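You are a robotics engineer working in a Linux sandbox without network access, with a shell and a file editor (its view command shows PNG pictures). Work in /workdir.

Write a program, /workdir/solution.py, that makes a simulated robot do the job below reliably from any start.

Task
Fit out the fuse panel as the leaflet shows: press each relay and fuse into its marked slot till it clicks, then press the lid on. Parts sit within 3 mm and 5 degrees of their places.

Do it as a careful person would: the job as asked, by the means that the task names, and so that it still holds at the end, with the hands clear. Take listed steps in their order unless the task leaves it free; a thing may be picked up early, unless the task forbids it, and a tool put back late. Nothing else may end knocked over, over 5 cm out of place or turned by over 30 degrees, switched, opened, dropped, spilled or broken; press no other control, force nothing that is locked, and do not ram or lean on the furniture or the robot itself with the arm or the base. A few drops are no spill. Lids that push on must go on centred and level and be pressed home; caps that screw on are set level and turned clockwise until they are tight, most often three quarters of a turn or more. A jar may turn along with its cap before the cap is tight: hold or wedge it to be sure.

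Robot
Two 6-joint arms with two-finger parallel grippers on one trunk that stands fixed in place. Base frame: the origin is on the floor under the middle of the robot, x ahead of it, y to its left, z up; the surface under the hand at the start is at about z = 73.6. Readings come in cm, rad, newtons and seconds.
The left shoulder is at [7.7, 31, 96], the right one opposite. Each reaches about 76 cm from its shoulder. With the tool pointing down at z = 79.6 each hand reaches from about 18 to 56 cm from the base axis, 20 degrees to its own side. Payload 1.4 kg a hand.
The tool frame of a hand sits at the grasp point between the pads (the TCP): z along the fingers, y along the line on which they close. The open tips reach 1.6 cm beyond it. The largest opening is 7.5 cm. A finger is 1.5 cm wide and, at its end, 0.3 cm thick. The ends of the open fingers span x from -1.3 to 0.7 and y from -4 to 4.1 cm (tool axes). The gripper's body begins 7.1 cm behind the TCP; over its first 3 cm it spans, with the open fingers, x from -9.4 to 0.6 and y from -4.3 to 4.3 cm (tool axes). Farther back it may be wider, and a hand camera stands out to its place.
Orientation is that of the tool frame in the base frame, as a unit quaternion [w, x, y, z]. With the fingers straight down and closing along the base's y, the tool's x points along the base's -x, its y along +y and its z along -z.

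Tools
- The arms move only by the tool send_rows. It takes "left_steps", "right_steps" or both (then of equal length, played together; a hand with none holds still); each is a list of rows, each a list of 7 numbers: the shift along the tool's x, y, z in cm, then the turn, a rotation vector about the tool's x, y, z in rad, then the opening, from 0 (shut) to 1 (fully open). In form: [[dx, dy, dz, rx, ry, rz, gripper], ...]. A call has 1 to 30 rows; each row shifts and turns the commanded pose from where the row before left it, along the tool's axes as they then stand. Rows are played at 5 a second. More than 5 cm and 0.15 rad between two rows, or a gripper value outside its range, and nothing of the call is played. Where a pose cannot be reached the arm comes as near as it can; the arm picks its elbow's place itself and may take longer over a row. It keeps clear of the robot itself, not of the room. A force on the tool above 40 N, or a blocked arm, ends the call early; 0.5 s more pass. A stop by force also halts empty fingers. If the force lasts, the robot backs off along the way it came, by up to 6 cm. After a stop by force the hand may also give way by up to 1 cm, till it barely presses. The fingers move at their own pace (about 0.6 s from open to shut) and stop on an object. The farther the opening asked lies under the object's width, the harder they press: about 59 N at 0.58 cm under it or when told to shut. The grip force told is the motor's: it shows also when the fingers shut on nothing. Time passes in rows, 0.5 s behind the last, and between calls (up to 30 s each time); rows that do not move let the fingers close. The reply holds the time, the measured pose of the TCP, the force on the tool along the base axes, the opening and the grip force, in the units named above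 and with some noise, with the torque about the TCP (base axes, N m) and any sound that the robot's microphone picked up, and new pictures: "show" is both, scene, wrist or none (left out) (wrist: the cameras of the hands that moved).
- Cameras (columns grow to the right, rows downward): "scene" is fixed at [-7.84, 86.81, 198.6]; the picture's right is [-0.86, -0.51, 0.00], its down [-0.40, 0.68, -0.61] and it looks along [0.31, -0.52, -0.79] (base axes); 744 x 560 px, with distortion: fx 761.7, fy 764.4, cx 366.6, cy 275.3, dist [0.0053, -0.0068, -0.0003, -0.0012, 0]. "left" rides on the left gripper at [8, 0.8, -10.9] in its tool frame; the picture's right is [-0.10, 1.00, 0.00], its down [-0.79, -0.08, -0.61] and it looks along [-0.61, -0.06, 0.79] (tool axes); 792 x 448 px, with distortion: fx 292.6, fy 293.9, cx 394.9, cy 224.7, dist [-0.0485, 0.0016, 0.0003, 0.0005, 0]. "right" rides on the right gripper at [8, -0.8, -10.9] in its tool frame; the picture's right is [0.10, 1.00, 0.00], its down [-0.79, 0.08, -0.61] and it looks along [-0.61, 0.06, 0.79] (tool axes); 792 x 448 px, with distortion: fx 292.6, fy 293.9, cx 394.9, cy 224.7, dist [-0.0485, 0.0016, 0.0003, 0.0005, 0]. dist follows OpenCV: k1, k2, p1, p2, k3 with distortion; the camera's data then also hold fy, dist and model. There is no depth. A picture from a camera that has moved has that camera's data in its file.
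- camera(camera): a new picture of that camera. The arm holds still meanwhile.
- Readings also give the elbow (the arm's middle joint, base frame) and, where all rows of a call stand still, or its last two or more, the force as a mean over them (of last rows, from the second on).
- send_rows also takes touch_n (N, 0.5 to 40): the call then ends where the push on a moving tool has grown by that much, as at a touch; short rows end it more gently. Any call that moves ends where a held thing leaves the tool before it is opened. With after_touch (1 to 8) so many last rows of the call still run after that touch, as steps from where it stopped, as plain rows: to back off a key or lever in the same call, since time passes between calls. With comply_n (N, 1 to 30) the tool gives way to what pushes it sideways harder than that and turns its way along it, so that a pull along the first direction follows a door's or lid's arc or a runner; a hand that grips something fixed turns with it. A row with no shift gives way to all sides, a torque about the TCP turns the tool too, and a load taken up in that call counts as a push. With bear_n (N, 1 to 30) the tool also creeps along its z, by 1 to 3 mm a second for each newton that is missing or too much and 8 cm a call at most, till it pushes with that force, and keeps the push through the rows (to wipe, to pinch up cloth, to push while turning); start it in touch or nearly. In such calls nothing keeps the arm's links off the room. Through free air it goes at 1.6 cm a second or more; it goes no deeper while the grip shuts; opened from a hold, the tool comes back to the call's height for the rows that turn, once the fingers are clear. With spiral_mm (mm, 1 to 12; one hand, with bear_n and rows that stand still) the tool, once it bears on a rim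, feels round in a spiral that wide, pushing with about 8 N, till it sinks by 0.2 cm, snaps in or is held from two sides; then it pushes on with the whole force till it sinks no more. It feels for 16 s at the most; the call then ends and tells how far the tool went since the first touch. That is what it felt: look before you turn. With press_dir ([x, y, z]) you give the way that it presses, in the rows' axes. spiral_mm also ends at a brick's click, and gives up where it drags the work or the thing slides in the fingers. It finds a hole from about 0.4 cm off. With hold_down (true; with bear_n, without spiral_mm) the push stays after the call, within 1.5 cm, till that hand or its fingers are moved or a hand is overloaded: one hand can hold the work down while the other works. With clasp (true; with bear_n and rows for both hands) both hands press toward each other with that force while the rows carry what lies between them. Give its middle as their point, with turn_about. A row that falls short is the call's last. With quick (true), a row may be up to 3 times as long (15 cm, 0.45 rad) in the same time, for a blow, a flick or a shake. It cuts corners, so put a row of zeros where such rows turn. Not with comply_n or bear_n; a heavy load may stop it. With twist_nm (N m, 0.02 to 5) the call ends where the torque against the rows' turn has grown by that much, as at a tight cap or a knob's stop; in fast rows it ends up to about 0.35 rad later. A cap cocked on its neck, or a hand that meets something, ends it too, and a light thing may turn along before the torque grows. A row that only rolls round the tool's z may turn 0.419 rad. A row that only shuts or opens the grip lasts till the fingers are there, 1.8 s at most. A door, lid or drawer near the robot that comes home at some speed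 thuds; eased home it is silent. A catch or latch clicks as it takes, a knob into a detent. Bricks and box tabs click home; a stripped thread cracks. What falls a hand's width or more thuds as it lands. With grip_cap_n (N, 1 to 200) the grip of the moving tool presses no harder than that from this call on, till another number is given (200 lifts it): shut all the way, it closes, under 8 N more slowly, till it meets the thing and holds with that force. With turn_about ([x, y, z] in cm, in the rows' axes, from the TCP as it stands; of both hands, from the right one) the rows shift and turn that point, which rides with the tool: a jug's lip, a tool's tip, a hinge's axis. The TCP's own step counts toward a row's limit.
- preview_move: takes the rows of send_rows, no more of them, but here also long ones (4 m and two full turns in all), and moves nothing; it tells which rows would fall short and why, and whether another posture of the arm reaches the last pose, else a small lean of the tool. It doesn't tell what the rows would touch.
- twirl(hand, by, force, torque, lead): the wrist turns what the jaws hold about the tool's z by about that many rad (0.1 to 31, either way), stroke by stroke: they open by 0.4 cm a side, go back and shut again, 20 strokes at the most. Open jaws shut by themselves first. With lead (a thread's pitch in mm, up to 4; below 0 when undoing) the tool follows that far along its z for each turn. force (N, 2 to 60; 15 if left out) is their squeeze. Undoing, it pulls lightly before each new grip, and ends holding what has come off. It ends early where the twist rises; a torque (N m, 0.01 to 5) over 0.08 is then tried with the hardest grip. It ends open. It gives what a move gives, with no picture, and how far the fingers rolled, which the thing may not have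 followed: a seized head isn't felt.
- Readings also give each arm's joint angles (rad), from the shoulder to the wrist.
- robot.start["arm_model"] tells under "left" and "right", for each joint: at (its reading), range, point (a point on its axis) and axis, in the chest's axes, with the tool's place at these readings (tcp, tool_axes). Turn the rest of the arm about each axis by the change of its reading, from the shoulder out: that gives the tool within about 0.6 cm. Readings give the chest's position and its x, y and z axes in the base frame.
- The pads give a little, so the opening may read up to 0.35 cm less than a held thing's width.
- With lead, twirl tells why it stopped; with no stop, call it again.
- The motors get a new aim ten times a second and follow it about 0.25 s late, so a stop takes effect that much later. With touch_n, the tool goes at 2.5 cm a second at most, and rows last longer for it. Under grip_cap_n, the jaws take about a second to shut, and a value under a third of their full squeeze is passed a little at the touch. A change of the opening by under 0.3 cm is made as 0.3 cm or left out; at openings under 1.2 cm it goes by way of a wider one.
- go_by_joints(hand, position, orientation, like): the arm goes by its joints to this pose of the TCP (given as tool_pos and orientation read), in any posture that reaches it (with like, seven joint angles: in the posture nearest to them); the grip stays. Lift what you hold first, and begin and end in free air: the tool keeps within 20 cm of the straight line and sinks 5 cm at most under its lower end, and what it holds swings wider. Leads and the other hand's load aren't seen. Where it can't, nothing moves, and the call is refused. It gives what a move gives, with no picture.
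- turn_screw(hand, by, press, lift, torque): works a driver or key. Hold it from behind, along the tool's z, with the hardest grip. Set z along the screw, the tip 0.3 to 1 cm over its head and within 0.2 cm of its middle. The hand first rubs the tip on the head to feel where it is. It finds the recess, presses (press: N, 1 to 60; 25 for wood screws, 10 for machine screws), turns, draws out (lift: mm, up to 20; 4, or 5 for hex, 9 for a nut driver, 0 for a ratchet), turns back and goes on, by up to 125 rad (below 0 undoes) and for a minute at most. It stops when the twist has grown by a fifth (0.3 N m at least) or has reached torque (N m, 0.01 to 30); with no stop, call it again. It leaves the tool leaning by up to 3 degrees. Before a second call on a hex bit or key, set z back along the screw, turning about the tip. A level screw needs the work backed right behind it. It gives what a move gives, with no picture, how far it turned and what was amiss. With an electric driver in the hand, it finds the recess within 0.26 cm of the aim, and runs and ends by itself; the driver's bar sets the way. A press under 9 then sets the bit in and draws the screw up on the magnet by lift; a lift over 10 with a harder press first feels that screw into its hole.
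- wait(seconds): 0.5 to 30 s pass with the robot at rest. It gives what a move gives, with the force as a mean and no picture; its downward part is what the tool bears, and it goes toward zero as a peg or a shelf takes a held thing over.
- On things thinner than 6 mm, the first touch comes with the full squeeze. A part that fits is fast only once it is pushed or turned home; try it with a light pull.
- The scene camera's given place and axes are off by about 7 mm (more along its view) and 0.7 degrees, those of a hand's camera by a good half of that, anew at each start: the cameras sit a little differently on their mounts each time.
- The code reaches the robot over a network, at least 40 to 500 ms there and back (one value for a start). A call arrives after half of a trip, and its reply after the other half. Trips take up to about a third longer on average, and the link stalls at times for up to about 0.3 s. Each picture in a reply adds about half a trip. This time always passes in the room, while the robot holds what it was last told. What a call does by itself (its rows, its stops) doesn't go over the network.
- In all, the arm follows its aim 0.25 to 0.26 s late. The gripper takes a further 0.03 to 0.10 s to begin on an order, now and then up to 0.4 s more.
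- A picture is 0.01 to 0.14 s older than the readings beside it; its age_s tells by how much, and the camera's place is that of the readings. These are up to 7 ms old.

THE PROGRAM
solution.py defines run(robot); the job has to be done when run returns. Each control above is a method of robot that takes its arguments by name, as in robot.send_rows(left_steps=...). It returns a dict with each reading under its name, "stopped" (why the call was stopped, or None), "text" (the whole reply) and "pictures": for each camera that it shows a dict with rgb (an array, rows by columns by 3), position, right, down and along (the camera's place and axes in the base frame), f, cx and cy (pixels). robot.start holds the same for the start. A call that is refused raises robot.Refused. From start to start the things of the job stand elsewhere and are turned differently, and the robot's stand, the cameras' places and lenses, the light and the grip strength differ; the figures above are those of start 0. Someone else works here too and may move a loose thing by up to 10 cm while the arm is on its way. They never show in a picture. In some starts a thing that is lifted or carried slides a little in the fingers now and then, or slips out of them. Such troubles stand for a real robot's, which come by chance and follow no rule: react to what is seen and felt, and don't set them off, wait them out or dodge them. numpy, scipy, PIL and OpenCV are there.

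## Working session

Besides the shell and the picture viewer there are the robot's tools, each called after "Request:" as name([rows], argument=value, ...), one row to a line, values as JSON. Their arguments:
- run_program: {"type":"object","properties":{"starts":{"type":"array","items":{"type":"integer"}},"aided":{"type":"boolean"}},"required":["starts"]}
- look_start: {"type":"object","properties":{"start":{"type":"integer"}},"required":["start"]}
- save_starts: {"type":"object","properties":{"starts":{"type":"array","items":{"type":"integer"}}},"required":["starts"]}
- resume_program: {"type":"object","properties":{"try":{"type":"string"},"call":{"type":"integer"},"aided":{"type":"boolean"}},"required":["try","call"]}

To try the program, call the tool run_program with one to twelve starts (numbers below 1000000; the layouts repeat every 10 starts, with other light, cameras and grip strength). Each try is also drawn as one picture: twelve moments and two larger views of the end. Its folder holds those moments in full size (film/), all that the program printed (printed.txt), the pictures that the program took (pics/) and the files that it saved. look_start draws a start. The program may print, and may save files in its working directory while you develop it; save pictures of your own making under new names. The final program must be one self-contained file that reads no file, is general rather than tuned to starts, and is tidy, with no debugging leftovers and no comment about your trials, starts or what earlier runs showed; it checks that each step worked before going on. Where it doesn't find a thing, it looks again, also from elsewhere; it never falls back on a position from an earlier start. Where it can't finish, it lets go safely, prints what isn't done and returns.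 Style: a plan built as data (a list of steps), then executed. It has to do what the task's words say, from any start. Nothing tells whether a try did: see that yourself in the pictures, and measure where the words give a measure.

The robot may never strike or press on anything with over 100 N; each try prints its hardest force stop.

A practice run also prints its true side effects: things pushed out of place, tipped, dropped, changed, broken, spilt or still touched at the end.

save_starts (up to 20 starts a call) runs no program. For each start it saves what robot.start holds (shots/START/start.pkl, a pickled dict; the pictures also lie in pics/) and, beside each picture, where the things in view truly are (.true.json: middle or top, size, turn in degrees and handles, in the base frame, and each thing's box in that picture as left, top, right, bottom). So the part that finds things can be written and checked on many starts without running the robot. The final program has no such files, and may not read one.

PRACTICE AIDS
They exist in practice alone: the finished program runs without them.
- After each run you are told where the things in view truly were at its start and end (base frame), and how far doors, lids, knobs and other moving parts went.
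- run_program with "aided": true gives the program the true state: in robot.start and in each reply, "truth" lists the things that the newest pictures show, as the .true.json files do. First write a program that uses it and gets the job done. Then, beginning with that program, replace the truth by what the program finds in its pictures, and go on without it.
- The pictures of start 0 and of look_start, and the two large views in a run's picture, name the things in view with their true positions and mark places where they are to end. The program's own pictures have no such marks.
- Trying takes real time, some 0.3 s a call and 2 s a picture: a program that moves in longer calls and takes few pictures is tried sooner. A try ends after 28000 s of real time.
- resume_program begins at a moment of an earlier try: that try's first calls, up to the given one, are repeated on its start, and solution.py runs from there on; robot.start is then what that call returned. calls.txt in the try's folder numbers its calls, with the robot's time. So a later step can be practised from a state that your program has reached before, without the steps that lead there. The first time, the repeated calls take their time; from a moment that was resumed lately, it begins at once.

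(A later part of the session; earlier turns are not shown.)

```bash
cd /workdir && cat src/70_spotting.py src/80_moving.py src/82_looking.py
```

```text
# ---------------------------------------------------------------- telling things in pictures

# The ranges of hue (degrees), saturation and brightness (the bench's is 1) of a thing's upper face.
PALE = (None, (-1, 0.22), (1.15, 9))
LOOKS = {
    "stand": PALE, "lid": (None, (-1, 0.45), (-1, 1.0)), "FAN": PALE, "MAIN": PALE,
    "PUMP": ((11, 27), (0.27, 0.82), (0.85, 2.6)),
    "20 A": ((42, 70), (0.27, 2), (1.3, 9)), "30 A": ((108, 142), (0.3, 2), (1.3, 9)),
    "40 A": ((18, 42), (0.27, 2), (1.6, 9)), "50 A": ((-15, 11), (0.27, 2), (1.1, 9)),
    "60 A": ((192, 232), (0.22, 2), (1.0, 9)),
}


def inside(values, bounds, softness):
    return np.clip(np.minimum(values - bounds[0], bounds[1] - values) / softness + 0.5, 0, 1)


def likeness(view, kind):
    """How much each pixel looks like the upper face of that kind of thing."""
    rgb = blur(view.rgb, 0.7)
    hue, saturation, bright = cv2.split(cv2.cvtColor(rgb, cv2.COLOR_RGB2HSV))
    hue_range, saturations, brightnesses = LOOKS[kind]
    tint = inside((hue + 60) % 360 - 60, hue_range, 5) if hue_range else inside(hues(rgb)[0], (-0.1, 0.075), 0.04)
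    return tint * inside(saturation, saturations, 0.1) * inside(bright / view.brightness, brightnesses, 0.3)


def best_rectangle(chart, half):
    """The score, centre and yaw of the rectangle that stands out most on a chart of the bench."""
    left, top, width, height = cv2.boundingRect((chart > 0.3).astype(np.uint8))
    best = 0.0, np.zeros(2), 0.0
    if width:
        radius = int((length(half) + 1) / CELL)
        points = grid(*[np.arange(-radius, radius + 1) * CELL] * 2)[:, ::-1]
        for yaw in np.arange(0, np.pi, 0.4 / length(half)):
            beyond = (np.abs(points @ rot(yaw * UP)[:2, :2]) - half).max(axis=1).reshape(2 * radius + 1, -1)
            core, ring = inside(beyond, (-99, 0), CELL), inside(beyond, (0.1, 0.7), CELL)
            scores = cv2.filter2D(chart[top:top + height, left:left + width], -1, core / core.sum() - 0.8 * ring / ring.sum(),
                                  borderType=cv2.BORDER_CONSTANT)
            _, score, _, cell = cv2.minMaxLoc(scores)
            if score > best[0]:
                best = score, MAP_ORIGIN + CELL * np.add(cell, (left, top)), yaw
    return best


def level_spread(pose, shift=1.0, turn=0.3):
    """How far a thing that lies on a level top may be off, along its own axes."""
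    up = pose[2, :3] ** 2
    return np.concatenate([0.04 + shift * (1 - up), 0.005 + turn * up])


def face_rims(view, box, local):
    """For each face of a box that shows well: points on its rim, the ways out from them, and its colour."""
    middle, half = box
    eye = inverse(local)[:3, 3] - middle
    for axis in range(3):
        normal, u, v = np.roll(np.eye(3), -axis, axis=0)
        centre = middle + normal * half * np.sign(eye[axis])
        ways = np.repeat([u, -u, v, -v], 9, axis=0)
        points = centre + (ways + np.cross(normal, ways) * np.tile(np.linspace(-0.8, 0.8, 9), 4)[:, None]) * half
        pixels = view.pixels(apply(local, points))
        if abs(eye[axis]) > half[axis] and min(cv2.minAreaRect(pixels.astype(np.float32))[1]) > 6:
            inner = view.pixels(apply(local, centre + 0.6 * (points - centre)))
            shown = sample(view.clear, inner) > 0
            if shown.sum() > 5:
                yield points, ways, np.tile(np.median(sample(view.rgb, inner)[shown], axis=0), (len(points), 1))


def snap(view, box, guess, spread, reach=0.45, held=False):
    """The pose near the guess at which the box's edges lie on those in the picture, and the share of them that do."""
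    rgb, state, share = blur(view.rgb, 0.6), np.zeros(7), 0.0
    prior = np.diag(np.append(spread, 0.4) ** -2.0)
    for narrowing in (1, 0.7, 0.4, 0.2, 0):
        local = inverse(view.pose) @ nudge(guess, state[:6])
        faces = list(face_rims(view, box, local))
        if not faces:
            return guess, 0.0
        points, ways, colours = (np.vstack(column) for column in zip(*faces))
        pixels = view.pixels(apply(local, points))
        along = view.pixels(apply(local, points + 0.01 * (np.abs(points - box[0]) < 0.9 * box[1]))) - pixels
        across = unit(along[:, ::-1] * [1, -1])
        across *= np.sign(((view.pixels(apply(local, points + 0.01 * ways)) - pixels) * across).sum(axis=1))[:, None]
        width = max(2.0, narrowing * reach * view.lens[0, 0] / max(local[2, 3], 8))
        offsets = np.arange(-width - 2, width + 0.6, 0.5)
        profile = sample(rgb, pixels[:, None] + offsets[:, None] * across[:, None])
        own = np.exp(-(length(profile - colours[:, None]) / (14 + 0.25 * length(colours))[:, None]) ** 2)
        slope = length(profile[:, 5:] - profile[:, 3:-2])
        offsets = offsets[4:-1]
        worth = np.sqrt(slope) * own[:, :-5] * np.exp(-(offsets / width) ** 2 / 2)
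        near = np.abs(offsets - offsets[worth.argmax(axis=1), None]) < 1.1
        misses = np.average(offsets * near, axis=1, weights=near * slope ** 3 + 1e-9)
        strength = worth.max(axis=1) ** 2
        shown = sample(np.ones_like(view.clear) if held else view.clear, pixels + 1.5 * across) > 0
        trials = nudge(local, 1e-3 * np.eye(6))
        jacobian = np.column_stack([*((view.pixels(apply(trials, points)) - pixels) * across).sum(axis=-1) * 1e3, np.ones(len(points))])
        misses, step = misses - state[6], np.zeros(7)
        for tolerance in (width, width / 2, width / 3):
            weights = shown * strength / (strength + 8) / (1 + ((misses - jacobian @ step) / tolerance) ** 2) ** 2
            step = np.linalg.solve(jacobian.T * weights @ jacobian + prior, jacobian.T * weights @ misses - prior @ state)
        state += step
        share = (shown & (strength > 3) & (np.abs(misses - jacobian @ step) < 1)).sum() / max(shown.sum(), 0.7 * len(points))
    return nudge(guess, state[:6]), share


def blade_evidence(view, shape, pose):
    """How clearly blades stand out from their background where that pose would have them."""
    local = inverse(view.pose) @ pose
    body = cv2.convexHull(view.pixels(apply(local, shape.corners[0] * 1.08)).astype(np.float32))
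    contrasts, in_front = [], inverse(local)[2, 3] < -shape.half[2]
    for (centre, half), depth in product(shape.boxes[1:], (-0.6, -0.2, 0.2)):
        cut = view.pixels(apply(local, centre + half * grid([-1, 1], [-1, 1], [depth])))
        middle = cut.mean(axis=0)
        across = unit((view.pixels(apply(local, centre + half * UP)) - middle)[::-1] * [1, -1])
        width = np.abs((cut - middle) @ across).max()
        line = middle + np.outer([-width - 2, width + 2, *np.linspace(-0.8, 0.8, 5) * width], across)
        if sample(view.clear, line).all() and (in_front or cv2.pointPolygonTest(body, middle.tolist(), False) < 0):
            colours = sample(view.rgb, line).astype(float)
            apart = length(colours[2:, None] - colours[:2]).min(axis=1) / view.brightness
            contrasts.append(np.tanh(0.75 * np.median(apart) if abs(pose[2, 0]) > 0.7 else length(apart) / 3))
    return sum(contrasts) / (len(contrasts) + 3)


def edge_field(view):
    """The edges in a picture as vectors of twice their angle, much the same in any light."""
    rgb = blur(view.rgb, 0.9) + 5
    down, right = np.gradient(rgb, axis=(0, 1))
    field = ((right + 1j * down) ** 2).sum(axis=2)
    field /= np.sqrt(np.abs(field) * (blur(np.abs(field), 2.5) + 0.001 * blur(rgb.mean(axis=2), 4) ** 2)) + 1e-6
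    return np.dstack([field.real, field.imag]).astype(np.float32)


class Imprint:
    """The edges of a held thing in the hand's camera, by which a slide between the pads shows."""

    def __init__(self, view, shape, hold):
        pose, corners = view.tool @ hold, shape.corners + 0.08 * CORNERS
        pixels = np.argwhere(fill_hull(np.zeros_like(view.clear), view.project(apply(pose, corners)), 1) & view.clear)
        camera = inverse(pose) @ view.pose
        rays = np.insert(pixels[:, ::-1], 2, 1, axis=1) @ (camera[:3, :3] @ np.linalg.inv(view.lens)).T
        walls = (corners[:, [0, -1], None] - camera[:3, 3]) / rays
        enter, leave = walls.min(axis=1).max(axis=-1), walls.max(axis=1).min(axis=-1)
        points = camera[:3, 3] + rays * np.where(enter < leave, enter, 99).min(axis=0)[:, None] - shape.grip[0]
        marks = edge_field(view)[tuple(pixels.T)] * (length(points) < 6)[:, None]
        strongest = np.argsort(-length(marks))[:600:2]
        self.points, self.marks = points[strongest] @ hold[:3, :3].T, marks[strongest]
        self.pivot, self.width = apply(hold, shape.grip[0]), view.width

    def slide(self, view):
        """How the thing has moved in the tool's frame, or None if it has not."""
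        across = np.cross(unit(self.pivot - (inverse(view.tool) @ view.pose)[:3, 3]), [0, 1, 0])
        shift, aside, turn = grid(np.arange(-1, 1, 0.025), [-0.04, 0, 0.04], np.arange(-0.24, 0.25, 0.02)).T
        trials = frame(rot(np.outer(turn, [0, 1, 0])), self.pivot + np.outer(shift, across) + np.outer(aside, [0, 1, 0]))
        found = sample(edge_field(view), view.project(apply(view.tool @ trials, self.points)))
        scores = (found * self.marks).sum(axis=(1, 2)) / ((self.marks ** 2).sum() + 1) - 0.1 * np.hypot(shift, 3 * turn)
        if scores[(np.abs(shift) < 0.06) & (np.abs(turn) < 0.025)].max() > max(scores.max() - 0.04, 0.18):
            return None
        return trials[scores.argmax()] @ frame(origin=-self.pivot)
# ---------------------------------------------------------------- moving about

BENCH_UNDER_CHEST = 22.0


class Mover:
    """Takes the hands from place to place, clear of everything known."""

    def __init__(self, robot):
        self.robot = robot
        chest = frame(np.transpose(robot.start["chest axes"]), robot.start["chest position"])
        self.arms = [Arm(robot, name, chest) for name in ("left", "right")]
        self.random = np.random.default_rng(0)
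        hands = [apply(arm.pose, CORNERS * 12) for arm in self.arms]
        self.bench = Bench(chest[2, 3] - BENCH_UNDER_CHEST, chest, hands)
        self.parking = {arm: self.drawn_in(arm, arm.joints[0]) for arm in self.arms}

    def drawn_in(self, arm, swing):
        place = arm.kin.base * [1, 1, 0] + 19 * heading(swing) + (self.bench.level + 28) * UP
        return arm.kin.within(arm.kin.solve(frame(tool_axes(swing, 0.0), place)), 0.16)

    def choose_parking(self):
        """An idle arm waits as far out to its side as there is room."""
        obstacles = self.bench.without()
        for arm, swing in product(self.arms, np.arange(-0.3, 1.2, 0.15)):
            posture = self.drawn_in(arm, swing * np.sign(arm.kin.base[1]))
            centres, radii = arm.balls(posture, FULL_OPENING)
            if (obstacles.distance(centres) - radii).min() > 2:
                self.parking[arm] = posture

    def partner(self, arm):
        return self.arms[arm is self.arms[0]]

    def partner_balls(self, arm, parked=True):
        other = self.partner(arm)
        posture = self.parking[other] if parked else other.posture
        centres, radii = other.balls(posture, other.opening)
        hand = apply(other.kin.forward(posture), [[0, 0, -2], [-4.4, 0, -8], [7, 0, -11.5]])
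        return np.vstack([hand, centres[radii > 3.5]]), np.append([6, 7.5, 4], radii[radii > 3.5]) + 2

    def park(self, arm):
        if np.abs(arm.posture - self.parking[arm]).max() > 0.1:
            self.travel(arm, self.parking[arm], alone=False)

    def route(self, arm, goal, obstacles):
        """Postures that lead to the goal: up, across by way of a free posture, and down."""
        kin, start = arm.kin, arm.posture
        other = self.partner_balls(arm, parked=False)
        ends = kin.forward(np.array([start, goal]))
        lifted = kin.solve(raised(ends[:, None], np.array([0, 3, 6, 10, 15, 22])))
        first, last = np.repeat(lifted[0], 6, axis=0), np.tile(lifted[1], (6, 1))
        best = (np.inf, np.inf, None)
        for spread in (0, 0.15, 0.15, 0.3, 0.3, 0.3, 0.3, 0.5, 0.5, 0.5, 0.5, 0.5, 0.7, 0.7, 0.7, 0.7):
            middle = (first + last) / 2 + spread * self.random.normal(size=first.shape)
            inner = [kin.within(posture, 0.16) for posture in (first, middle, last)]
            corners = np.array(np.broadcast_arrays(start, *inner, goal))
            way = np.vstack([np.linspace(a, b, n) for a, b, n in zip(corners, corners[1:], (6, 16, 16, 6))])
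            tool = kin.forward(way)
            centres, radii = arm.balls(way, arm.width)
            room = np.minimum(obstacles.clearance(arm, way, max(arm.width, arm.opening), other),
                              (centres[..., 2] - radii).min(axis=-1) - self.bench.level)
            cost = np.abs(np.diff(corners, axis=0) * [1.5, 1.5, 1, 1, 1, 0.7]).max(axis=-1).sum(axis=0)
            if arm.load:
                load = apply(tool @ arm.hold, arm.load.shape.points)
                gaps = [obstacles.distance(load), obstacles.trunk_distance(load), load[..., 2] - self.bench.level]
                room = np.minimum(room, np.min(gaps, axis=(0, -1)))
                cost += 8 * (not arm.load.small) * (1 - (tool @ arm.hold)[..., 2, 2].min(axis=0))
                cost += 3 * (look_up(self.bench.inland, tool[..., :3, 3]) < 6).mean(axis=0)
            moved = [length(centres - centres[end]).min(axis=-1) for end in (0, -1)]
            wanted = np.minimum(np.minimum(room[0] + 0.25 * moved[0], room[-1] + 0.25 * moved[1]) - 0.2, 2.5)
            lack = np.maximum(wanted - room, 0).max(axis=0)
            cost += 4 * lack + 20 * np.maximum(np.minimum(wanted, 0.8) - room, 0).max(axis=0)
            choice = cost.argmin()
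            if cost[choice] < best[0]:
                best = cost[choice], lack[choice], corners[1:, choice]
            if best[1] < 0.3:
                break
        if best[1] > 2:
            raise Setback(f"the {arm.name} arm has no free way")
        return best[2]

    def travel(self, arm, goal, beside=None, alone=True, **options):
        if alone:
            self.park(self.partner(arm))
        postures = self.route(arm, goal, self.bench.without(arm.load, beside))
        arm.follow(arm.reading_at(postures), **options)
# ---------------------------------------------------------------- looking

SIGHTING_NOISE = np.array([0.04, 0.04, 0.06, 0.0016, 0.0016, 0.0016])
PANEL_MARKS = grid(np.linspace(-5.5, 5.5, 5), np.linspace(-10, 10, 7), [0])


class Observer(Mover):
    """Finds the things on the bench, and learns the arms' errors from pictures of the panel."""

    def __init__(self, robot):
        super().__init__(robot)
        self.views = [arm.look() for arm in self.arms]
        self.open_view = dict(zip(self.arms, self.views))
        self.marks = PanelPrint(LEAFLET)
        self.panel = None

    def look_from(self, arm, posture, alone=True):
        arm.opening = FULL_OPENING
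        self.travel(arm, posture, alone=alone, still=1, show="wrist")
        return arm.look()

    def find_panel(self):
        for lean, yaws in ((0.7, (-0.7, 0.0, 0.7)), (0.35, (1.1, 0.35, -0.35, -1.1)), (0.9, (-0.9, -0.2, 0.2, 0.9))):
            for arm, yaw in product(self.arms, yaws):
                pose = frame(tool_axes(yaw, lean))
                wrist = arm.kin.base + 24 * heading(arm.kin.rest[0]) + 24 * UP
                posture = arm.kin.solve(shifted(pose, wrist - apply(pose, arm.kin.wrist)))
                if arm.margin(posture) > 0.05 and abs(yaw - posture[0]) < 1.3:
                    self.views.append(self.look_from(arm, posture, alone=False))
            if self.spot_panel():
                return self.take_in([], 70)
        raise Setback("the panel is not in sight")

    def spot_panel(self):
        for offset in (0, 3, -3, 6, -6):
            guesses = [(score, pose, view) for view in self.views
                       for score, pose in self.marks.find(view, self.bench.level + PANEL_HEIGHT + offset)]
            for _, pose, view in sorted(guesses, key=lambda guess: -guess[0])[:4]:
                if self.sight(view, pose, 12):
                    self.panel = Thing("panel", PANEL, pose)
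                    self.bench.things.append(self.panel)
                    self.calibrate()
                    return True
        return False

    def sight(self, view, pose, reach):
        """Measures the panel's pose in the view's camera, if enough of it shows within reach pixels of the guess."""
        local, view.sighting = inverse(view.pose) @ pose, None
        if sample(view.clear, view.pixels(apply(local, PANEL_MARKS))).mean() > 0.6:
            local = self.marks.search(view, local, reach) if reach else local
            local, share, information = self.marks.align(view, local, view.clear)
            if share > 0.7 and (not reach or sample(view.clear, view.pixels(apply(local, PANEL_MARKS))).mean() > 0.84):
                spread = np.linalg.inv(information + 1e-3 * np.eye(6)) + np.diag(SIGHTING_NOISE ** 2)
                view.sighting = local, np.linalg.inv(np.linalg.cholesky(spread))
        return view.sighting is not None

    def take_in(self, views, reach):
        """Adds views to the calibration and the chart. Sightings that disagree with the rest are made again."""
        self.views += views
        for view in self.views:
            if not view.sighting:
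                self.sight(view, self.panel.pose, reach)
        self.calibrate()
        for view in self.views:
            if not view.sighting or length((view.pose @ view.sighting[0])[:3, 3] - self.panel.place) > 0.5:
                self.sight(view, self.panel.pose, 0)
        self.calibrate()
        self.bench.chart(self.views)

    def calibrate(self):
        """Finds the arms' errors and the panel's pose that agree best with all sightings.

        A hand that points down in front of its shoulder is about where it is read.
        """
        groups = []
        for arm in self.arms:
            seen = [(view.joints, view.trail, *view.sighting) for view in self.views if view.arm is arm and view.sighting]
            groups.append([np.array(column) for column in zip(*seen)])

        def misfit(values):
            terms = [values[4:]]
            for arm, group, errors in zip(self.arms, groups, USUAL_ERRORS + values[4:].reshape(2, -1) * ERROR_SPREAD):
                plain = arm.kin.solve(frame(tool_axes(0.0, 0.0), arm.kin.base * [1, 0.8, 1] + [30, 0, -13]))
                terms.append(arm.kin.jacobian(plain) @ arm.misreading(plain, 0, errors) / 0.25)
                if group:
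                    joints, trail, local, weight = group
                    off = difference(level_pose(values[3], values[:3]), arm.camera(joints, trail, errors) @ local)
                    off = (weight @ off[..., None])[..., 0]
                    terms.append((off / (1 + (off ** 2).sum(axis=1, keepdims=True) / 25) ** 0.4).ravel())
            return np.concatenate(terms)

        first = np.concatenate([self.panel.place, rotvec(self.panel.pose)[2:],
                                *((arm.errors - USUAL_ERRORS) / ERROR_SPREAD for arm in self.arms)])
        values = least_squares(misfit, first, x_scale="jac", max_nfev=40).x
        self.panel.pose = level_pose(values[3], values[:3])
        self.bench.level = values[2] - PANEL_HEIGHT
        for arm, errors in zip(self.arms, USUAL_ERRORS + values[4:].reshape(2, -1) * ERROR_SPREAD):
            arm.adopt(errors)
        for view in self.views:
            view.correct()

    def vantages(self, arm, heights, count=5000):
        """Postures of all sorts that keep the hand well clear, at the given heights over the bench."""
        draw = self.random.uniform
        swing = draw(-2.1, 2.1, count)
        place = arm.kin.base * [1, 1, 0] + draw(10, 62, (count, 1)) * heading(swing)
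        pose = frame(tool_axes(swing + draw(-1.9, 1.9, count), draw(-0.8, 1.0, count)), place)
        pose = raised(pose @ frame(rot(np.outer(draw(-0.25, 0.25, count), [1, 0, 0]))), self.bench.level + draw(*heights, count))
        postures = arm.kin.solve(pose)
        postures = postures[arm.margin(postures) > 0.07]
        return postures[self.bench.without().clearance(arm, postures, FULL_OPENING, self.partner_balls(arm)) > 3.5]

    def visibility(self, arm, postures, points):
        """How many pixels a level square cm at each point would get, and how steeply it would be seen."""
        view, cameras = self.open_view[arm], arm.kin.forward(postures) @ arm.mount
        local = apply(inverse(cameras), points)
        shown = sample(cv2.erode(view.clear, np.ones((15, 15)), borderValue=0), view.pixels(local)) * (local[..., 2] > 8)
        rays = cameras[:, None, :3, 3] - points
        plate = apply(self.bench.chest, PLATE_CENTRE) + PLATE_HALF * UP
        crossing = points + rays * (plate[2] - points[:, 2:]) / rays[..., 2:]
        shown = shown * np.any(np.abs(crossing - plate)[..., :2] > PLATE_HALF[:2], axis=-1)
        steep = rays[..., 2] / length(rays)
        return shown * steep * (view.lens[0, 0] / length(rays)) ** 2, steep

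    def visit(self, stops):
        """Takes a picture at each (arm, posture), always going on to the nearest."""
        stops, views = list(stops), []
        while stops:
            last = views[-1].arm if views else None
            ways = [np.abs(posture - arm.posture).max() + 9 * (arm is not last) for arm, posture in stops]
            arm, posture = stops.pop(int(np.argmin(ways)))
            try:
                views.append(self.look_from(arm, posture))
            except Setback:
                continue
        return views

    def scan(self, points, count, heights=(20, 36)):
        """Pictures that together show the points from above and from different sides."""
        stops, worth, eyes = [], [], []
        for arm in self.arms:
            postures = self.vantages(arm, heights)[:500]
            if len(postures):
                density, steep = self.visibility(arm, postures, points)
                stops += [(arm, posture) for posture in postures]
                worth.append(np.sqrt(np.minimum(density / 120, 1)) * steep)
                eyes.append(apply(arm.kin.forward(postures), arm.mount[:3, 3]))
        if not stops:
            raise Setback("there is no room to look around")
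        worth, eyes, need, chosen = np.vstack(worth), np.vstack(eyes), np.ones(len(points)), []
        for _ in range(count):
            best = np.argmax(worth ** 2 @ need)
            chosen.append(stops[best])
            need *= 1 - 0.85 * worth[best] ** 2
            worth *= np.minimum(length(eyes - eyes[best]) / 14, 1)[:, None]
        return self.visit(chosen)

    def bench_points(self):
        points = apply(self.panel.pose, grid(np.arange(-32, 25, 4), np.arange(-60, 61, 4), [-PANEL_HEIGHT]))
        return points[look_up(self.bench.top, points)]

    def survey(self):
        self.take_in(self.scan(self.bench_points(), 9), 40)
        self.choose_parking()

    def fill_gaps(self):
        """Looks at the part of the bench that has been seen worst."""
        points = self.bench_points()
        seen = look_up(sum(self.bench.sharpness(view) for view in self.views), points)
        self.take_in(self.scan(points[seen <= np.median(seen)], 6, (14, 36)), 40)

    def learn_errors(self):
        """Looks at the panel from those postures that tell the most about each arm."""
        stops = []
        for arm in self.arms:
            postures = self.vantages(arm, (9, 26), 20000)
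            density = self.visibility(arm, postures, apply(self.panel.pose, PANEL_MARKS))[0]
            worth = np.minimum(density.mean(axis=1) / 130, 1) * ((density > 0).mean(axis=1) > 0.8)
            order = np.argsort(-worth)[:300]
            postures, worth = postures[order], worth[order]
            seen = [inverse(arm.camera(postures, 0, arm.errors + errors)) @ self.panel.pose
                    for errors in np.vstack([0 * ERROR_SPREAD, 0.01 * np.diag(ERROR_SPREAD)])]
            slopes = np.stack([difference(seen[0], other) * 100 / SIGHTING_NOISE for other in seen[1:]], axis=-1)
            gains = np.swapaxes(slopes, 1, 2) @ slopes * worth[:, None, None] ** 3
            known = np.eye(len(ERROR_SPREAD))
            for _ in range(9):
                best = np.linalg.slogdet(known + gains)[1].argmax()
                known = known + gains[best]
                gains[best] = 0
                stops.append((arm, postures[best]))
        self.take_in(self.visit(stops), 40)
```

```bash
cd /workdir && cat src/84_finding.py src/86_planning.py
```

```text
# ---------------------------------------------------------------- finding things

SURE_MATCH = 1.6


@dataclass
class Match:
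    """How well the colour fits, how well everything does, and how clear it is which way the blades point."""

    colour: float
    overall: float
    clarity: float
    pose: np.ndarray


class Finder(Observer):
    """Keeps track of where the loose things are."""

    def hidden(self, thing, view, pose=None):
        """The share of the thing's grip that other things hide in the view."""
        middle, half = thing.shape.grip
        corners = apply(thing.pose if pose is None else pose, middle + 0.8 * CORNERS * half)
        rays = np.linspace(corners, view.pose[:3, 3], 60)
        heights = look_up(self.bench.heights([other for other in self.bench.things if other is not thing]), rays)
        return np.any(rays[..., 2] < self.bench.level + heights, axis=0).mean()

    def best_views(self, views, thing, pose):
        def worth(view):
            ray = (view.pose - pose)[:3, 3]
            shown = sample(view.clear, view.project(pose[:3, 3] + CORNERS * [2, 2, 1])).mean()
            return shown and (shown * (1 - 0.9 * self.hidden(thing, view, pose))) ** 3 * ray[2] ** 2 / length(ray) ** 4

        return [view for view in sorted(views, key=worth, reverse=True)[:5] if worth(view) > 0]

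    def spot(self, thing, views, area, rest):
        """The best match for the thing, resting in that way, within an area of the bench.

        The lid has to be dark from top to foot, which tells it from the drawings on the leaflet.
        """
        shape = thing.shape
        half = np.abs(rest[:3, :3]) @ shape.half
        heights = rest[2, 3] + half[2] * np.array([1, -0.9] if shape is LID else [1])
        score, centre, yaw = best_rectangle(self.bench.overlay(views, thing.kind, heights) * area, half[:2])
        ground = level_pose(yaw, [*centre, self.bench.level])
        views = self.best_views(views, thing, ground @ rest)
        turns = level_pose(np.arange(0, 4, 1 if shape is RELAY else 2) * np.pi / 2) @ rest
        evidence = 0.1 * (length(rotvec(inverse(thing.pose) @ ground @ turns)) < np.pi / 4)
        steps, shares = [np.zeros(6)], [0.05]
        for view in views:
            pose, share = snap(view, shape.body, ground @ rest, level_spread(rest))
            steps.append(difference(ground, pose @ inverse(rest)) * [1, 1, 0, 0, 0, 1])
            shares.append(share)
            evidence += [share * blade_evidence(view, shape, pose @ inverse(rest) @ turn) for turn in turns]
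        pose = nudge(ground, np.average(steps, axis=0, weights=np.square(shares))) @ turns[evidence.argmax()]
        agreement = sum(snap(view, shape.body, pose, level_spread(pose, 0, 0), 0.2)[1] for view in views) / max(len(views), 1)
        second, first = np.sort(evidence)[-2:] / (sum(shares) + 0.5)
        return Match(score, score + agreement + first, first - second, pose)

    def identify(self, thing, views, area, rests, levels=(0,)):
        """The best convincing match for the thing in the area, on the tops at those levels where nothing else lies."""
        others = self.bench.heights([other for other in self.bench.things if other not in (thing, self.panel)])
        others = np.maximum(others, PANEL_HEIGHT * (self.bench.heights([self.panel]) > PANEL_HEIGHT / 2))
        small, matches = thing.small, []
        area = area & (self.bench.inland > 0) & (small * self.bench.fixed == 0)
        for level, rest in product(levels, rests):
            vacant = area & (np.abs(others - level) < 0.1)
            for _ in range(3 if small else 1):
                match = self.spot(thing, views, vacant, raised(rest, level))
                if match.colour > 0.4 and match.overall > 1.2 * small + 0.3 * (level > 0):
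                    match.overall += 0.15 * (rest[2, :3] @ thing.pose[2, :3] > 0.9) - 0.3 * (level > 0)
                    matches.append(match)
                if match.colour < 0.4 or match.overall > SURE_MATCH:
                    break
                vacant &= fill_hull(blank_map(), cells(apply(match.pose, thing.shape.corners[0])), 1) == 0
        return max(matches, key=lambda match: match.overall, default=None)

    def take_stock(self):
        self.bench.things = [self.panel]
        large = [("stand", shape) for shape in STANDS] + [("lid", LID)]
        for stock in large, [(kind, shape_of(kind)) for row in LEAFLET[::-1] for kind in row]:
            missing = [Thing(kind, shape, self.panel.pose) for kind, shape in stock]
            for again in (False, True, True):
                if again and missing:
                    self.fill_gaps()
                for thing in list(missing):
                    match = self.identify(thing, self.views, self.bench.top, thing.shape.rests[:1])
                    if match:
                        thing.pose = match.pose
                        thing.lost = thing.small and (match.clarity < 0.1 or match.overall < SURE_MATCH)
                        self.bench.things.append(thing)
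                        missing.remove(thing)
            self.bench.chart(self.views)
        pale = [thing for thing in self.bench.things if thing.kind in ("FAN", "MAIN")]
        for thing, kind in zip(sorted(pale, key=self.whiteness), sorted(thing.kind for thing in pale)):
            thing.kind = kind
        self.views = []
        self.choose_parking()

    def whiteness(self, thing):
        """The main relay is lighter and a little warmer than the fans' relays."""
        top, values, weights = thing.place + grid([-0.6, 0, 0.6], [-0.6, 0, 0.6], [1.4]), [0.0], [1e-6]
        for view in self.best_views(self.views, thing, thing.pose):
            red, green, blue = np.median(sample(view.rgb, view.project(top)), axis=0) + 1
            shown = np.median(sample(likeness(view, thing.kind) * view.clear, view.project(top)))
            values.append(np.log(green * red / blue / view.brightness))
            weights.append((shown * unit(view.pose[:3, 3] - thing.place)[2]) ** 2)
        return np.average(values, weights=weights)

    def refine(self, thing, view, reach):
        """Corrects the thing's pose from a close picture; tells whether the picture shows it there."""
        if self.hidden(thing, view) > 0.3:
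            return False
        spread = level_spread(thing.pose, 0.5, 0.03) if thing.shape is LID else level_spread(thing.pose)
        pose, share = snap(view, thing.shape.grip, thing.pose, spread, reach)
        agrees = share > (0.2 if thing.shape is LID else 0.33)
        if thing.shape is FUSE and share < 0.6:
            crosswise = frame(rot(np.pi / 2 * UP) @ pose[:3, :3], pose[:3, 3])
            agrees &= snap(view, thing.shape.grip, crosswise, spread, reach)[1] < share + 0.1
        if agrees:
            turn = rot(rotvec(pose @ inverse(thing.pose)) * UP)
            thing.pose = frame(turn @ thing.pose[:3, :3], [*pose[:2, 3], thing.place[2]])
        return agrees

    def confirm(self, thing, view):
        if not self.refine(thing, view, 0.8) and not (thing.vouched or thing.seated):
            thing.lost = True
            raise Setback(f"the {thing.kind} is not where it was")
        thing.vouched = False

    def search(self, thing):
        """Looks for a thing round its last place, then all over the bench. A thing that is not found is forgotten."""
        around = thing.place * [1, 1, 0] + grid(np.arange(-12, 13, 3), np.arange(-12, 13, 3), [self.bench.level])
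        near = fill_hull(blank_map(), cells(around + length(thing.shape.half) * np.sign(around - thing.place)), 1) > 0
        tops = [0] if thing.shape is LID else [0, 2 * STANDS[0].half[2], PANEL_HEIGHT, 2 * LID.half[2]]
        rounds, views = [(self.bench_points(), 9, self.bench.top, tops)], []
        if thing in self.bench.things:
            rounds.insert(0, (around, 3, near, [0]))
        for points, count, area, levels in rounds:
            views += self.scan(points, count, (12, 30))
            match = self.identify(thing, views, area, thing.shape.rests, levels)
            if match:
                break
        self.bench.things = [other for other in self.bench.things if other is not thing]
        if match:
            thing.vouched = length(match.pose[:3, 3] - thing.place) < 0.7
            thing.pose, thing.lost = match.pose, False
            self.bench.things.append(thing)
# ---------------------------------------------------------------- planning

BATCH = 700
FINGER_ROOM = 1.4
SLOT_ROOM = 0.9
LID_STROKE = 3.0  # So short that the fingertips stay on the lid even if it does not follow them.
TIP_CORNERS = np.array([[0.7, 0, 1.6], [-0.8, 0, 1.6]])
HALF_TURNS = level_pose(np.array([0, np.pi]))


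def grasps(shape):
    """The tool poses, in the thing's frame, by which it may be held. Those that reach farthest hold it short of its middle."""
    pitches = np.radians([12, 24, 34, 42, 48, 53, 57, 61, 64, 68, 78, 90, 102, 115, 124, 130, 137])
    pitches = [*-pitches[:3], 0, *pitches[:10]] if shape is LID else [*-pitches, 0, *pitches]
    yaw, pitch = grid(np.arange(0, 4, 2 if shape is FUSE else 1) * np.pi / 2, pitches).T
    axes = tool_axes(yaw, pitch)
    if shape is FUSE:
        tips = heading(yaw) * (np.sign(pitch) * (0.4 - 0.75 * np.abs(np.cos(pitch))))[:, None]
        return frame(axes, tips - axes @ TIP_CORNERS.mean(axis=0))
    short = np.interp(np.abs(pitch), np.radians([53, 64, 78]), [0, 0.6, 0])[:, None] * shape.grip[1] * [1, 1, 0]
    return frame(axes, shape.grip[0] - axes[..., 2] * (short + [1, 1, 1.4 if shape is LID else 1]))


def grip_width(shape, grasp=frame()):
    return 2 * shape.grip[1] @ np.abs(grasp[:3, 1])


def finger_room(thing):
    return SLOT_ROOM if thing.seated else FINGER_ROOM


@dataclass
class Move:
    """The arm takes the thing by that tool pose in its frame, and brings it to the goal pose.

    Used as a rake, the thing goes on from there by the pull, and draws the part along.
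    """

    cost: float
    action: str = ""
    thing: Thing = None
    arm: Arm = None
    grasp: np.ndarray = None
    goal: np.ndarray = None
    part: Thing = None
    pull: np.ndarray = None


class Planner(Finder):
    """Chooses how to take a thing, and where to put it down on its way."""

    def __init__(self, robot):
        super().__init__(robot)
        self.failed = {arm: [] for arm in self.arms}

    def loose(self, kind=None):
        return [thing for thing in self.bench.things if thing.shape in (FUSE, RELAY, LID)
                and not thing.seated and kind in (None, thing.kind)]

    def reach(self, points):
        return np.min([length(points[..., :2] - arm.kin.base[:2]) for arm in self.arms], axis=0)

    def effort(self, tools, obstacles, opening, hover):
        """How awkward the tool poses are for each arm (last axis); infinite where they cannot be taken."""
        costs = np.full((len(tools), 2), np.inf)
        for (side, arm), first in product(enumerate(self.arms), range(0, len(tools), BATCH)):
            postures = arm.kin.solve(self.bench.over(tools[first:first + BATCH, None], np.array([0, hover])))
            margins = arm.margin(postures).min(axis=1)
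            reached = np.flatnonzero(margins > 0.016)
            if len(reached):
                postures, margins, reached = postures[reached], margins[reached], first + reached
                centres, radii = arm.balls(postures[:, 0], opening)
                above = (centres[..., 2] - radii - 0.5 * (radii > 1.5)).min(axis=1) > self.bench.level - 0.1
                room = obstacles.clearance(arm, postures, opening, self.partner_balls(arm)).min(axis=1)
                cost = 0.08 / margins + 0.3 / np.maximum(room + 0.25, 0.01) + 6 * np.maximum(tools[reached, 2, 2] + 0.6, 0)
                cost += sum(2 * np.exp(-length(postures[:, 0] - bad) ** 2 / 0.05) for bad in self.failed[arm])
                costs[reached, side] = np.where(above & (room > -0.1), cost, np.inf)
        return costs

    def grasp_effort(self, shape, poses, obstacles, room=FINGER_ROOM):
        """The effort for each pose of the thing, each grasp and each arm."""
        holds = grasps(shape)
        up = poses[:, None, 2:3, :3] @ holds[:, :3, :3]
        level = (np.abs(up[..., 0, 1]) < 0.1) & (up[..., 0, 2] < -0.4) & (up[..., 0, 0] < 0.7)
        pose, grasp = np.nonzero(level | (shape is LID) & (np.abs(up[..., 0, 1]) > 0.7))
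        costs = np.full((len(poses), len(holds), 2), np.inf, np.float32)
        costs[pose, grasp] = self.effort(poses[pose] @ holds[grasp], obstacles, grip_width(shape) + room, shape.hover)
        return costs

    def stops(self, shape, obstacles, count=22):
        """Poses in which a thing can be put down with room to spare, spread over the reach of the arms."""
        radius = length(shape.points).max()
        spots = grid(np.arange(-10, 70, 2), np.arange(-90, 90, 2), [self.bench.level])
        free = np.minimum(obstacles.flat[..., 0], self.bench.inland - 4 * (shape is not LID))
        room = look_up(free, spots) - min(radius, 8)
        spots, room = (values[(room > 2) & (self.reach(spots) < 51 + radius)] for values in (spots, room))
        chosen, apart = [], np.full(len(spots), 99.0)
        for _ in range(min(count, len(spots))):
            chosen.append(np.argmax(apart * np.minimum(room, 6)))
            apart = np.minimum(apart, length(spots - spots[chosen[-1]]))
        spot, turn, rest = grid(range(len(chosen)), range(16), range(1 if shape is FUSE else len(shape.rests))).astype(int).T
        poses = level_pose((turn + spot / count) * np.pi / 8, spots[chosen][spot]) @ shape.rests[rest]
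        return poses[look_up(free, apply(poses, shape.points)).min(axis=-1) > 1.5]

    def may_be_tilted(self, thing, obstacles):
        points = apply(thing.pose, thing.shape.points)
        return look_up(obstacles.flat, points)[:, 0].min() < 0.3 or points[:, 2].min() > self.bench.level + 0.5

    def blocker(self, shape, seat):
        """A loose part that has to go, to make room for the hand at the seat."""
        parts = [None, *(thing for thing in self.loose() if thing.small or shape is not LID)]
        for count, part in enumerate(parts, 1):
            if np.isfinite(self.grasp_effort(shape, seat[None], self.bench.without(*parts[:count]), 0.3).min()):
                return part
        return None

    def outlook(self, thing, seat, obstacles, regrasps=True):
        """The goals for the held thing, the two seats first, and the effort to go by each goal, grasp and arm."""
        shape, seats = thing.shape, seat @ HALF_TURNS
        fitting = 2 * self.grasp_effort(shape, seats, obstacles, 0.3)
        if not regrasps:
            return seats, fitting
        stops, to_go = self.stops(shape, obstacles), fitting.min(axis=0)
        handling = self.grasp_effort(shape, stops, obstacles)
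        onward = length((stops - seat)[:, :3, 3])
        detour = 1.5 + 0.004 * (length(stops[:, :3, 3] - thing.place) + onward) + 0.2 * (shape is LID) * np.maximum(35 - onward, 0)
        for _ in range(4):
            by_stop = handling + ((handling + to_go).min(axis=(1, 2)) + detour)[:, None, None]
            to_go = np.minimum(to_go, by_stop.min(axis=0, initial=np.inf))
        return np.concatenate([seats, stops]), np.concatenate([fitting, by_stop])

    def plan_carry(self, thing, seat, direct=True):
        """The first move on the easiest way to the seat, over any number of regrasps; unless direct, over one elsewhere."""
        obstacles = self.bench.without(thing)
        taking = self.grasp_effort(thing.shape, thing.pose[None], obstacles, finger_room(thing))[0]
        if np.isinf(taking.min()):
            return Move(np.inf)
        tilted = self.may_be_tilted(thing, obstacles) and not thing.seated
        for regrasps in (False, True):
            goals, efforts = self.outlook(thing, seat, obstacles, regrasps)
            totals = taking + efforts + 3 * (tilted & (goals[:, 2, :3] @ thing.pose[2, :3] < 0.9))[:, None, None]
            totals[:2] += 9 * tilted
            if not direct:
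                totals[:2] = totals[length(goals[:, :3, 3] - thing.place) < 10] = np.inf
            if totals.min() < 2.5:
                break
        goal, grasp, side = np.unravel_index(totals.argmin(), totals.shape)
        return Move(totals.min(), "fit" if goal < 2 else "carry", thing, self.arms[side], grasps(thing.shape)[grasp], goals[goal])

    def plan_put_down(self, arm):
        """Where the held thing is best put: back in its place, or else near it."""
        thing, obstacles = arm.load, self.bench.without(arm.load)
        stops = np.concatenate([thing.pose[None], self.stops(thing.shape, obstacles)])
        costs = self.effort(stops @ inverse(arm.hold), obstacles, arm.width + FINGER_ROOM, 3)[:, self.arms.index(arm)]
        costs[0] += 9 * self.may_be_tilted(thing, obstacles)
        costs += 0.02 * length(difference(thing.pose, stops) * [1, 1, 1, 10, 10, 10])
        return Move(costs.min(), "put_down", thing, arm, inverse(arm.hold), stops[costs.argmin()])

    def plan_push(self, thing):
        """How a thing that stands in its seat is best taken, from as nearly above as can be, to be pushed home."""
        holds = grasps(thing.shape)
        costs = self.grasp_effort(thing.shape, thing.pose[None], self.bench.without(thing), finger_room(thing))[0]
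        costs = costs + 3 * (1 + holds[:, 2, 2:3])
        grasp, side = np.unravel_index(costs.argmin(), costs.shape)
        return Move(costs.min(), "push", thing, self.arms[side], holds[grasp], thing.pose)

    def way_home(self, obstacles):
        """A chart of how far a thing has to be dragged, round the others, to be within easy reach."""
        points = MAP_ORIGIN + 2 * CELL * np.stack(np.meshgrid(*(np.arange(size // 2) for size in MAP_SIZE)), axis=-1)
        reach, room, inland = self.reach(points), obstacles.flat[::2, ::2, 0], self.bench.inland[::2, ::2]
        toll = (0.5 + 1.5 * (room < 2) + 6 * (room < 1.2) + 9 * (inland == 0) + np.clip(reach - 66, 0, 9) / 6).astype(np.float32)
        way = np.where((reach < 50) & (room > 4) & (inland > 12), 0, 999).astype(np.float32)
        for step in range(120):
            kernel = cv2.getStructuringElement(cv2.MORPH_CROSS if step % 2 else cv2.MORPH_RECT, (3, 3))
            way = np.minimum(way, cv2.erode(way, kernel) + toll * (1 if step % 2 else 1.4))
        return cv2.resize(way, MAP_SIZE)

    def touches(self, thing, arm):
        """Tool poses in which the fingertips rest on the thing's top, and that place."""
        inset = np.maximum(thing.shape.half - 2.5, 0)
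        top = apply(thing.pose, np.clip(apply(inverse(thing.pose), arm.kin.base), -inset, inset))
        top[2] = apply(thing.pose, thing.shape.corners[0])[:, 2].max()
        yaws = np.arange(0, 2 * np.pi, 0.13)
        yaw, lean, roll = np.vstack([grid(yaws, np.arange(-0.55, 0.7, 0.1), [0]),
                                     grid(yaws, np.arange(0.5, 1.15, 0.1), [-1.2, 1.2])]).T
        axes = tool_axes(yaw, lean) @ rot(np.outer(roll, UP))
        tips, outward = lowest(apply(frame(axes), TIP_CORNERS)), unit((top - arm.kin.base) * [1, 1, 0])
        return frame(axes, top - tips + 0.3 * np.abs(axes[:, 2, 1:2]) * UP + 0.15 * outward), top

    def slides(self, thing, top, obstacles, to_go):
        """The free ways to slide the thing about a point of its top, as steps, and how much is left to do after each."""
        turns = [0] if thing.shape is LID else [0, -0.45, 0.45, -0.9, 0.9]
        distance, direction, turn = grid([1, 2.5, 4.5, 7, 10, 14], np.arange(24) * np.pi / 12, turns).T
        shares = np.linspace(0, 1, 13)[:, None]
        slides = level_pose(shares * turn, top + (shares * distance)[..., None] * heading(direction)) @ frame(origin=-top)
        room = look_up(np.minimum(obstacles.flat[..., 0], self.bench.inland), apply(slides @ thing.pose, thing.shape.points))
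        crowding = np.maximum(0.5 - room, 0).sum(axis=-1)
        free = crowding.max(axis=0) <= crowding[0] + 0.5
        slides, ends, way = slides[:, free], slides[-1, free] @ thing.pose, self.way_home(obstacles)
        gain = look_up(way, thing.place) - look_up(way, ends[:, :3, 3])
        after = (2 * self.grasp_effort(thing.shape, ends, obstacles) + 0.3 * to_go).min(axis=(1, 2))
        after = np.minimum(after, np.where(gain > 1, 9, np.inf))
        return slides, after - 0.1 * np.minimum(gain, 30) + (0.03 * distance + np.abs(turn))[free]

    def plan_drag(self, thing, seat):
        """The fingertips bear on the thing behind its middle, so that it does not tip, and slide it nearer."""
        obstacles, best = self.bench.without(thing), Move(np.inf)
        to_go = self.outlook(thing, seat, obstacles)[1].min(axis=0)
        for side, arm in enumerate(self.arms):
            tools, top = self.touches(thing, arm)
            tools = tools[np.isfinite(self.effort(raised(tools, 0.4), self.bench.without(), 0.9, 3)[:, side])]
            if not len(tools) or np.isinf(to_go.min()):
                continue
            slides, after = self.slides(thing, top, obstacles, to_go - to_go.min())
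            pulls = unit(apply(slides[-1], top) - top)
            behind = 0.5 * pulls * np.minimum(1 / np.abs(pulls @ thing.pose[:3, :3] / thing.shape.half).max(axis=1, keepdims=True), 1.6)
            behind *= 1.35 if thing.shape is RELAY else 1
            starting = self.effort(tools, obstacles, 0.9, 3)[:, side] + np.abs(tools[:, 2, 1]) + self.random.uniform(0, 1, len(tools))
            for tool in tools[np.argsort(starting)[:25]]:
                usable = np.flatnonzero(np.isfinite(after) & ((slides[-1, :, 0, 1] == 0) | (abs(tool[2, 1]) < 0.1)))
                usable = usable[np.argsort(after[usable])[:60]]
                ways = slides[::6, usable] @ shifted(tool, -behind[usable])
                efforts = self.effort(ways.reshape(-1, 4, 4), obstacles, 0.9, 3)[:, side].reshape(3, -1)
                costs = 5 + to_go.min() + abs(tool[2, 1]) + after[usable] + 2 * efforts.mean(axis=0)
                if costs.min(initial=np.inf) < best.cost:
                    goals = slides[:, usable[costs.argmin()]] @ thing.pose
                    goals = goals[thing.small | (length(goals[:, :3, 3] - thing.place) < LID_STROKE)]
                    best = Move(costs.min(), "drag", thing, arm, inverse(thing.pose) @ ways[0, costs.argmin()], goals[-1])
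        return best

    def plan_topple(self, thing):
        """A fuse that stands on edge is laid flat by a stroke of the fingertips across its top."""
        moves = []
        for (side, arm), way in product(enumerate(self.arms), np.outer([-2, 2], thing.pose[:3, 0])):
            tools = shifted(self.touches(thing, arm)[0], -way - 0.8 * UP)
            costs = self.effort(tools, self.bench.without(), 0.9, 3) + self.effort(shifted(tools, 1.7 * way), self.bench.without(thing), 0.9, 3)
            costs = costs[:, side] + np.abs(tools[:, 2, 1]) + np.abs(tools[:, :3, 0] @ way)
            moves.append(Move(costs.min(), "topple", thing, arm, inverse(thing.pose) @ tools[costs.argmin()], shifted(thing.pose, 1.7 * way)))
        return min(moves, key=lambda move: move.cost)

    def rakings(self, thing, lid):
        """Poses in which the lid, on its side, slants down over the thing's far edge, with the pull and the cost of each."""
        slides, after = self.slides(thing, thing.place, self.bench.without(thing), 0)
        straight = np.flatnonzero(np.isfinite(after) & (slides[-1, :, 0, 1] == 0) & (length(slides[-1, :, :3, 3]) > 2))
        slide, skew, slant, side, beyond, aside = grid(straight, [-0.2, 0, 0.2], [0.15, 0.3, 0.55], [-1, 1], [0.4, 1.4], [-1, 0, 1]).T
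        pulls = slides[-1, slide.astype(int), :3, 3]
        costs = after[slide.astype(int)] + 0.3 * np.maximum(self.reach(thing.place + pulls), 66)
        costs += np.abs(skew) + 2 * np.abs(aside) + 2 * (slant < 0.2) - 3 * beyond
        yaw = np.arctan2(-pulls[:, 1], -pulls[:, 0]) + skew
        turned = frame(tool_axes(yaw, np.pi / 2 - slant) @ rot(np.outer(side * np.pi / 2, UP)) @ tool_axes(np.pi / 2, np.pi / 2).T)
        corners = apply(thing.pose, thing.shape.corners[0]) - thing.place
        edge = ((heading(yaw) @ corners.T).max(axis=1) + beyond)[:, None] * heading(yaw) + aside[:, None] * heading(yaw + np.pi / 2)
        edge[:, 2] = corners[:, 2].max() - beyond * np.tan(slant)
        poses = shifted(turned, thing.place + edge - lowest(apply(turned, LID.corners[0])))
        ways, obstacles = shifted(poses, np.linspace(0, pulls, 6)), self.bench.without(thing, lid)
        flanks = LID.points[np.abs(LID.points[:, 0]) == LID.half[0]]
        clear = np.all([obstacles.distance(apply(way, flanks)).min(axis=-1) > 0.3 for way in ways], axis=0)
        efforts = sum(self.grasp_effort(LID, ways[end, clear], obstacles, 0) for end in (0, -1))
        return poses[clear], pulls[clear], costs[clear] + (efforts + self.taking_effort(lid)).min(axis=(1, 2), initial=np.inf)

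    def taking_effort(self, lid):
        """How hard it is to get hold of the lid by each grasp and arm: where it lies, or after it is put down elsewhere."""
        obstacles = self.bench.without(lid)
        efforts = self.grasp_effort(LID, np.concatenate([lid.pose @ HALF_TURNS, self.stops(LID, obstacles)]), obstacles)
        efforts[2:] += 2
        return efforts.min(axis=0)
```

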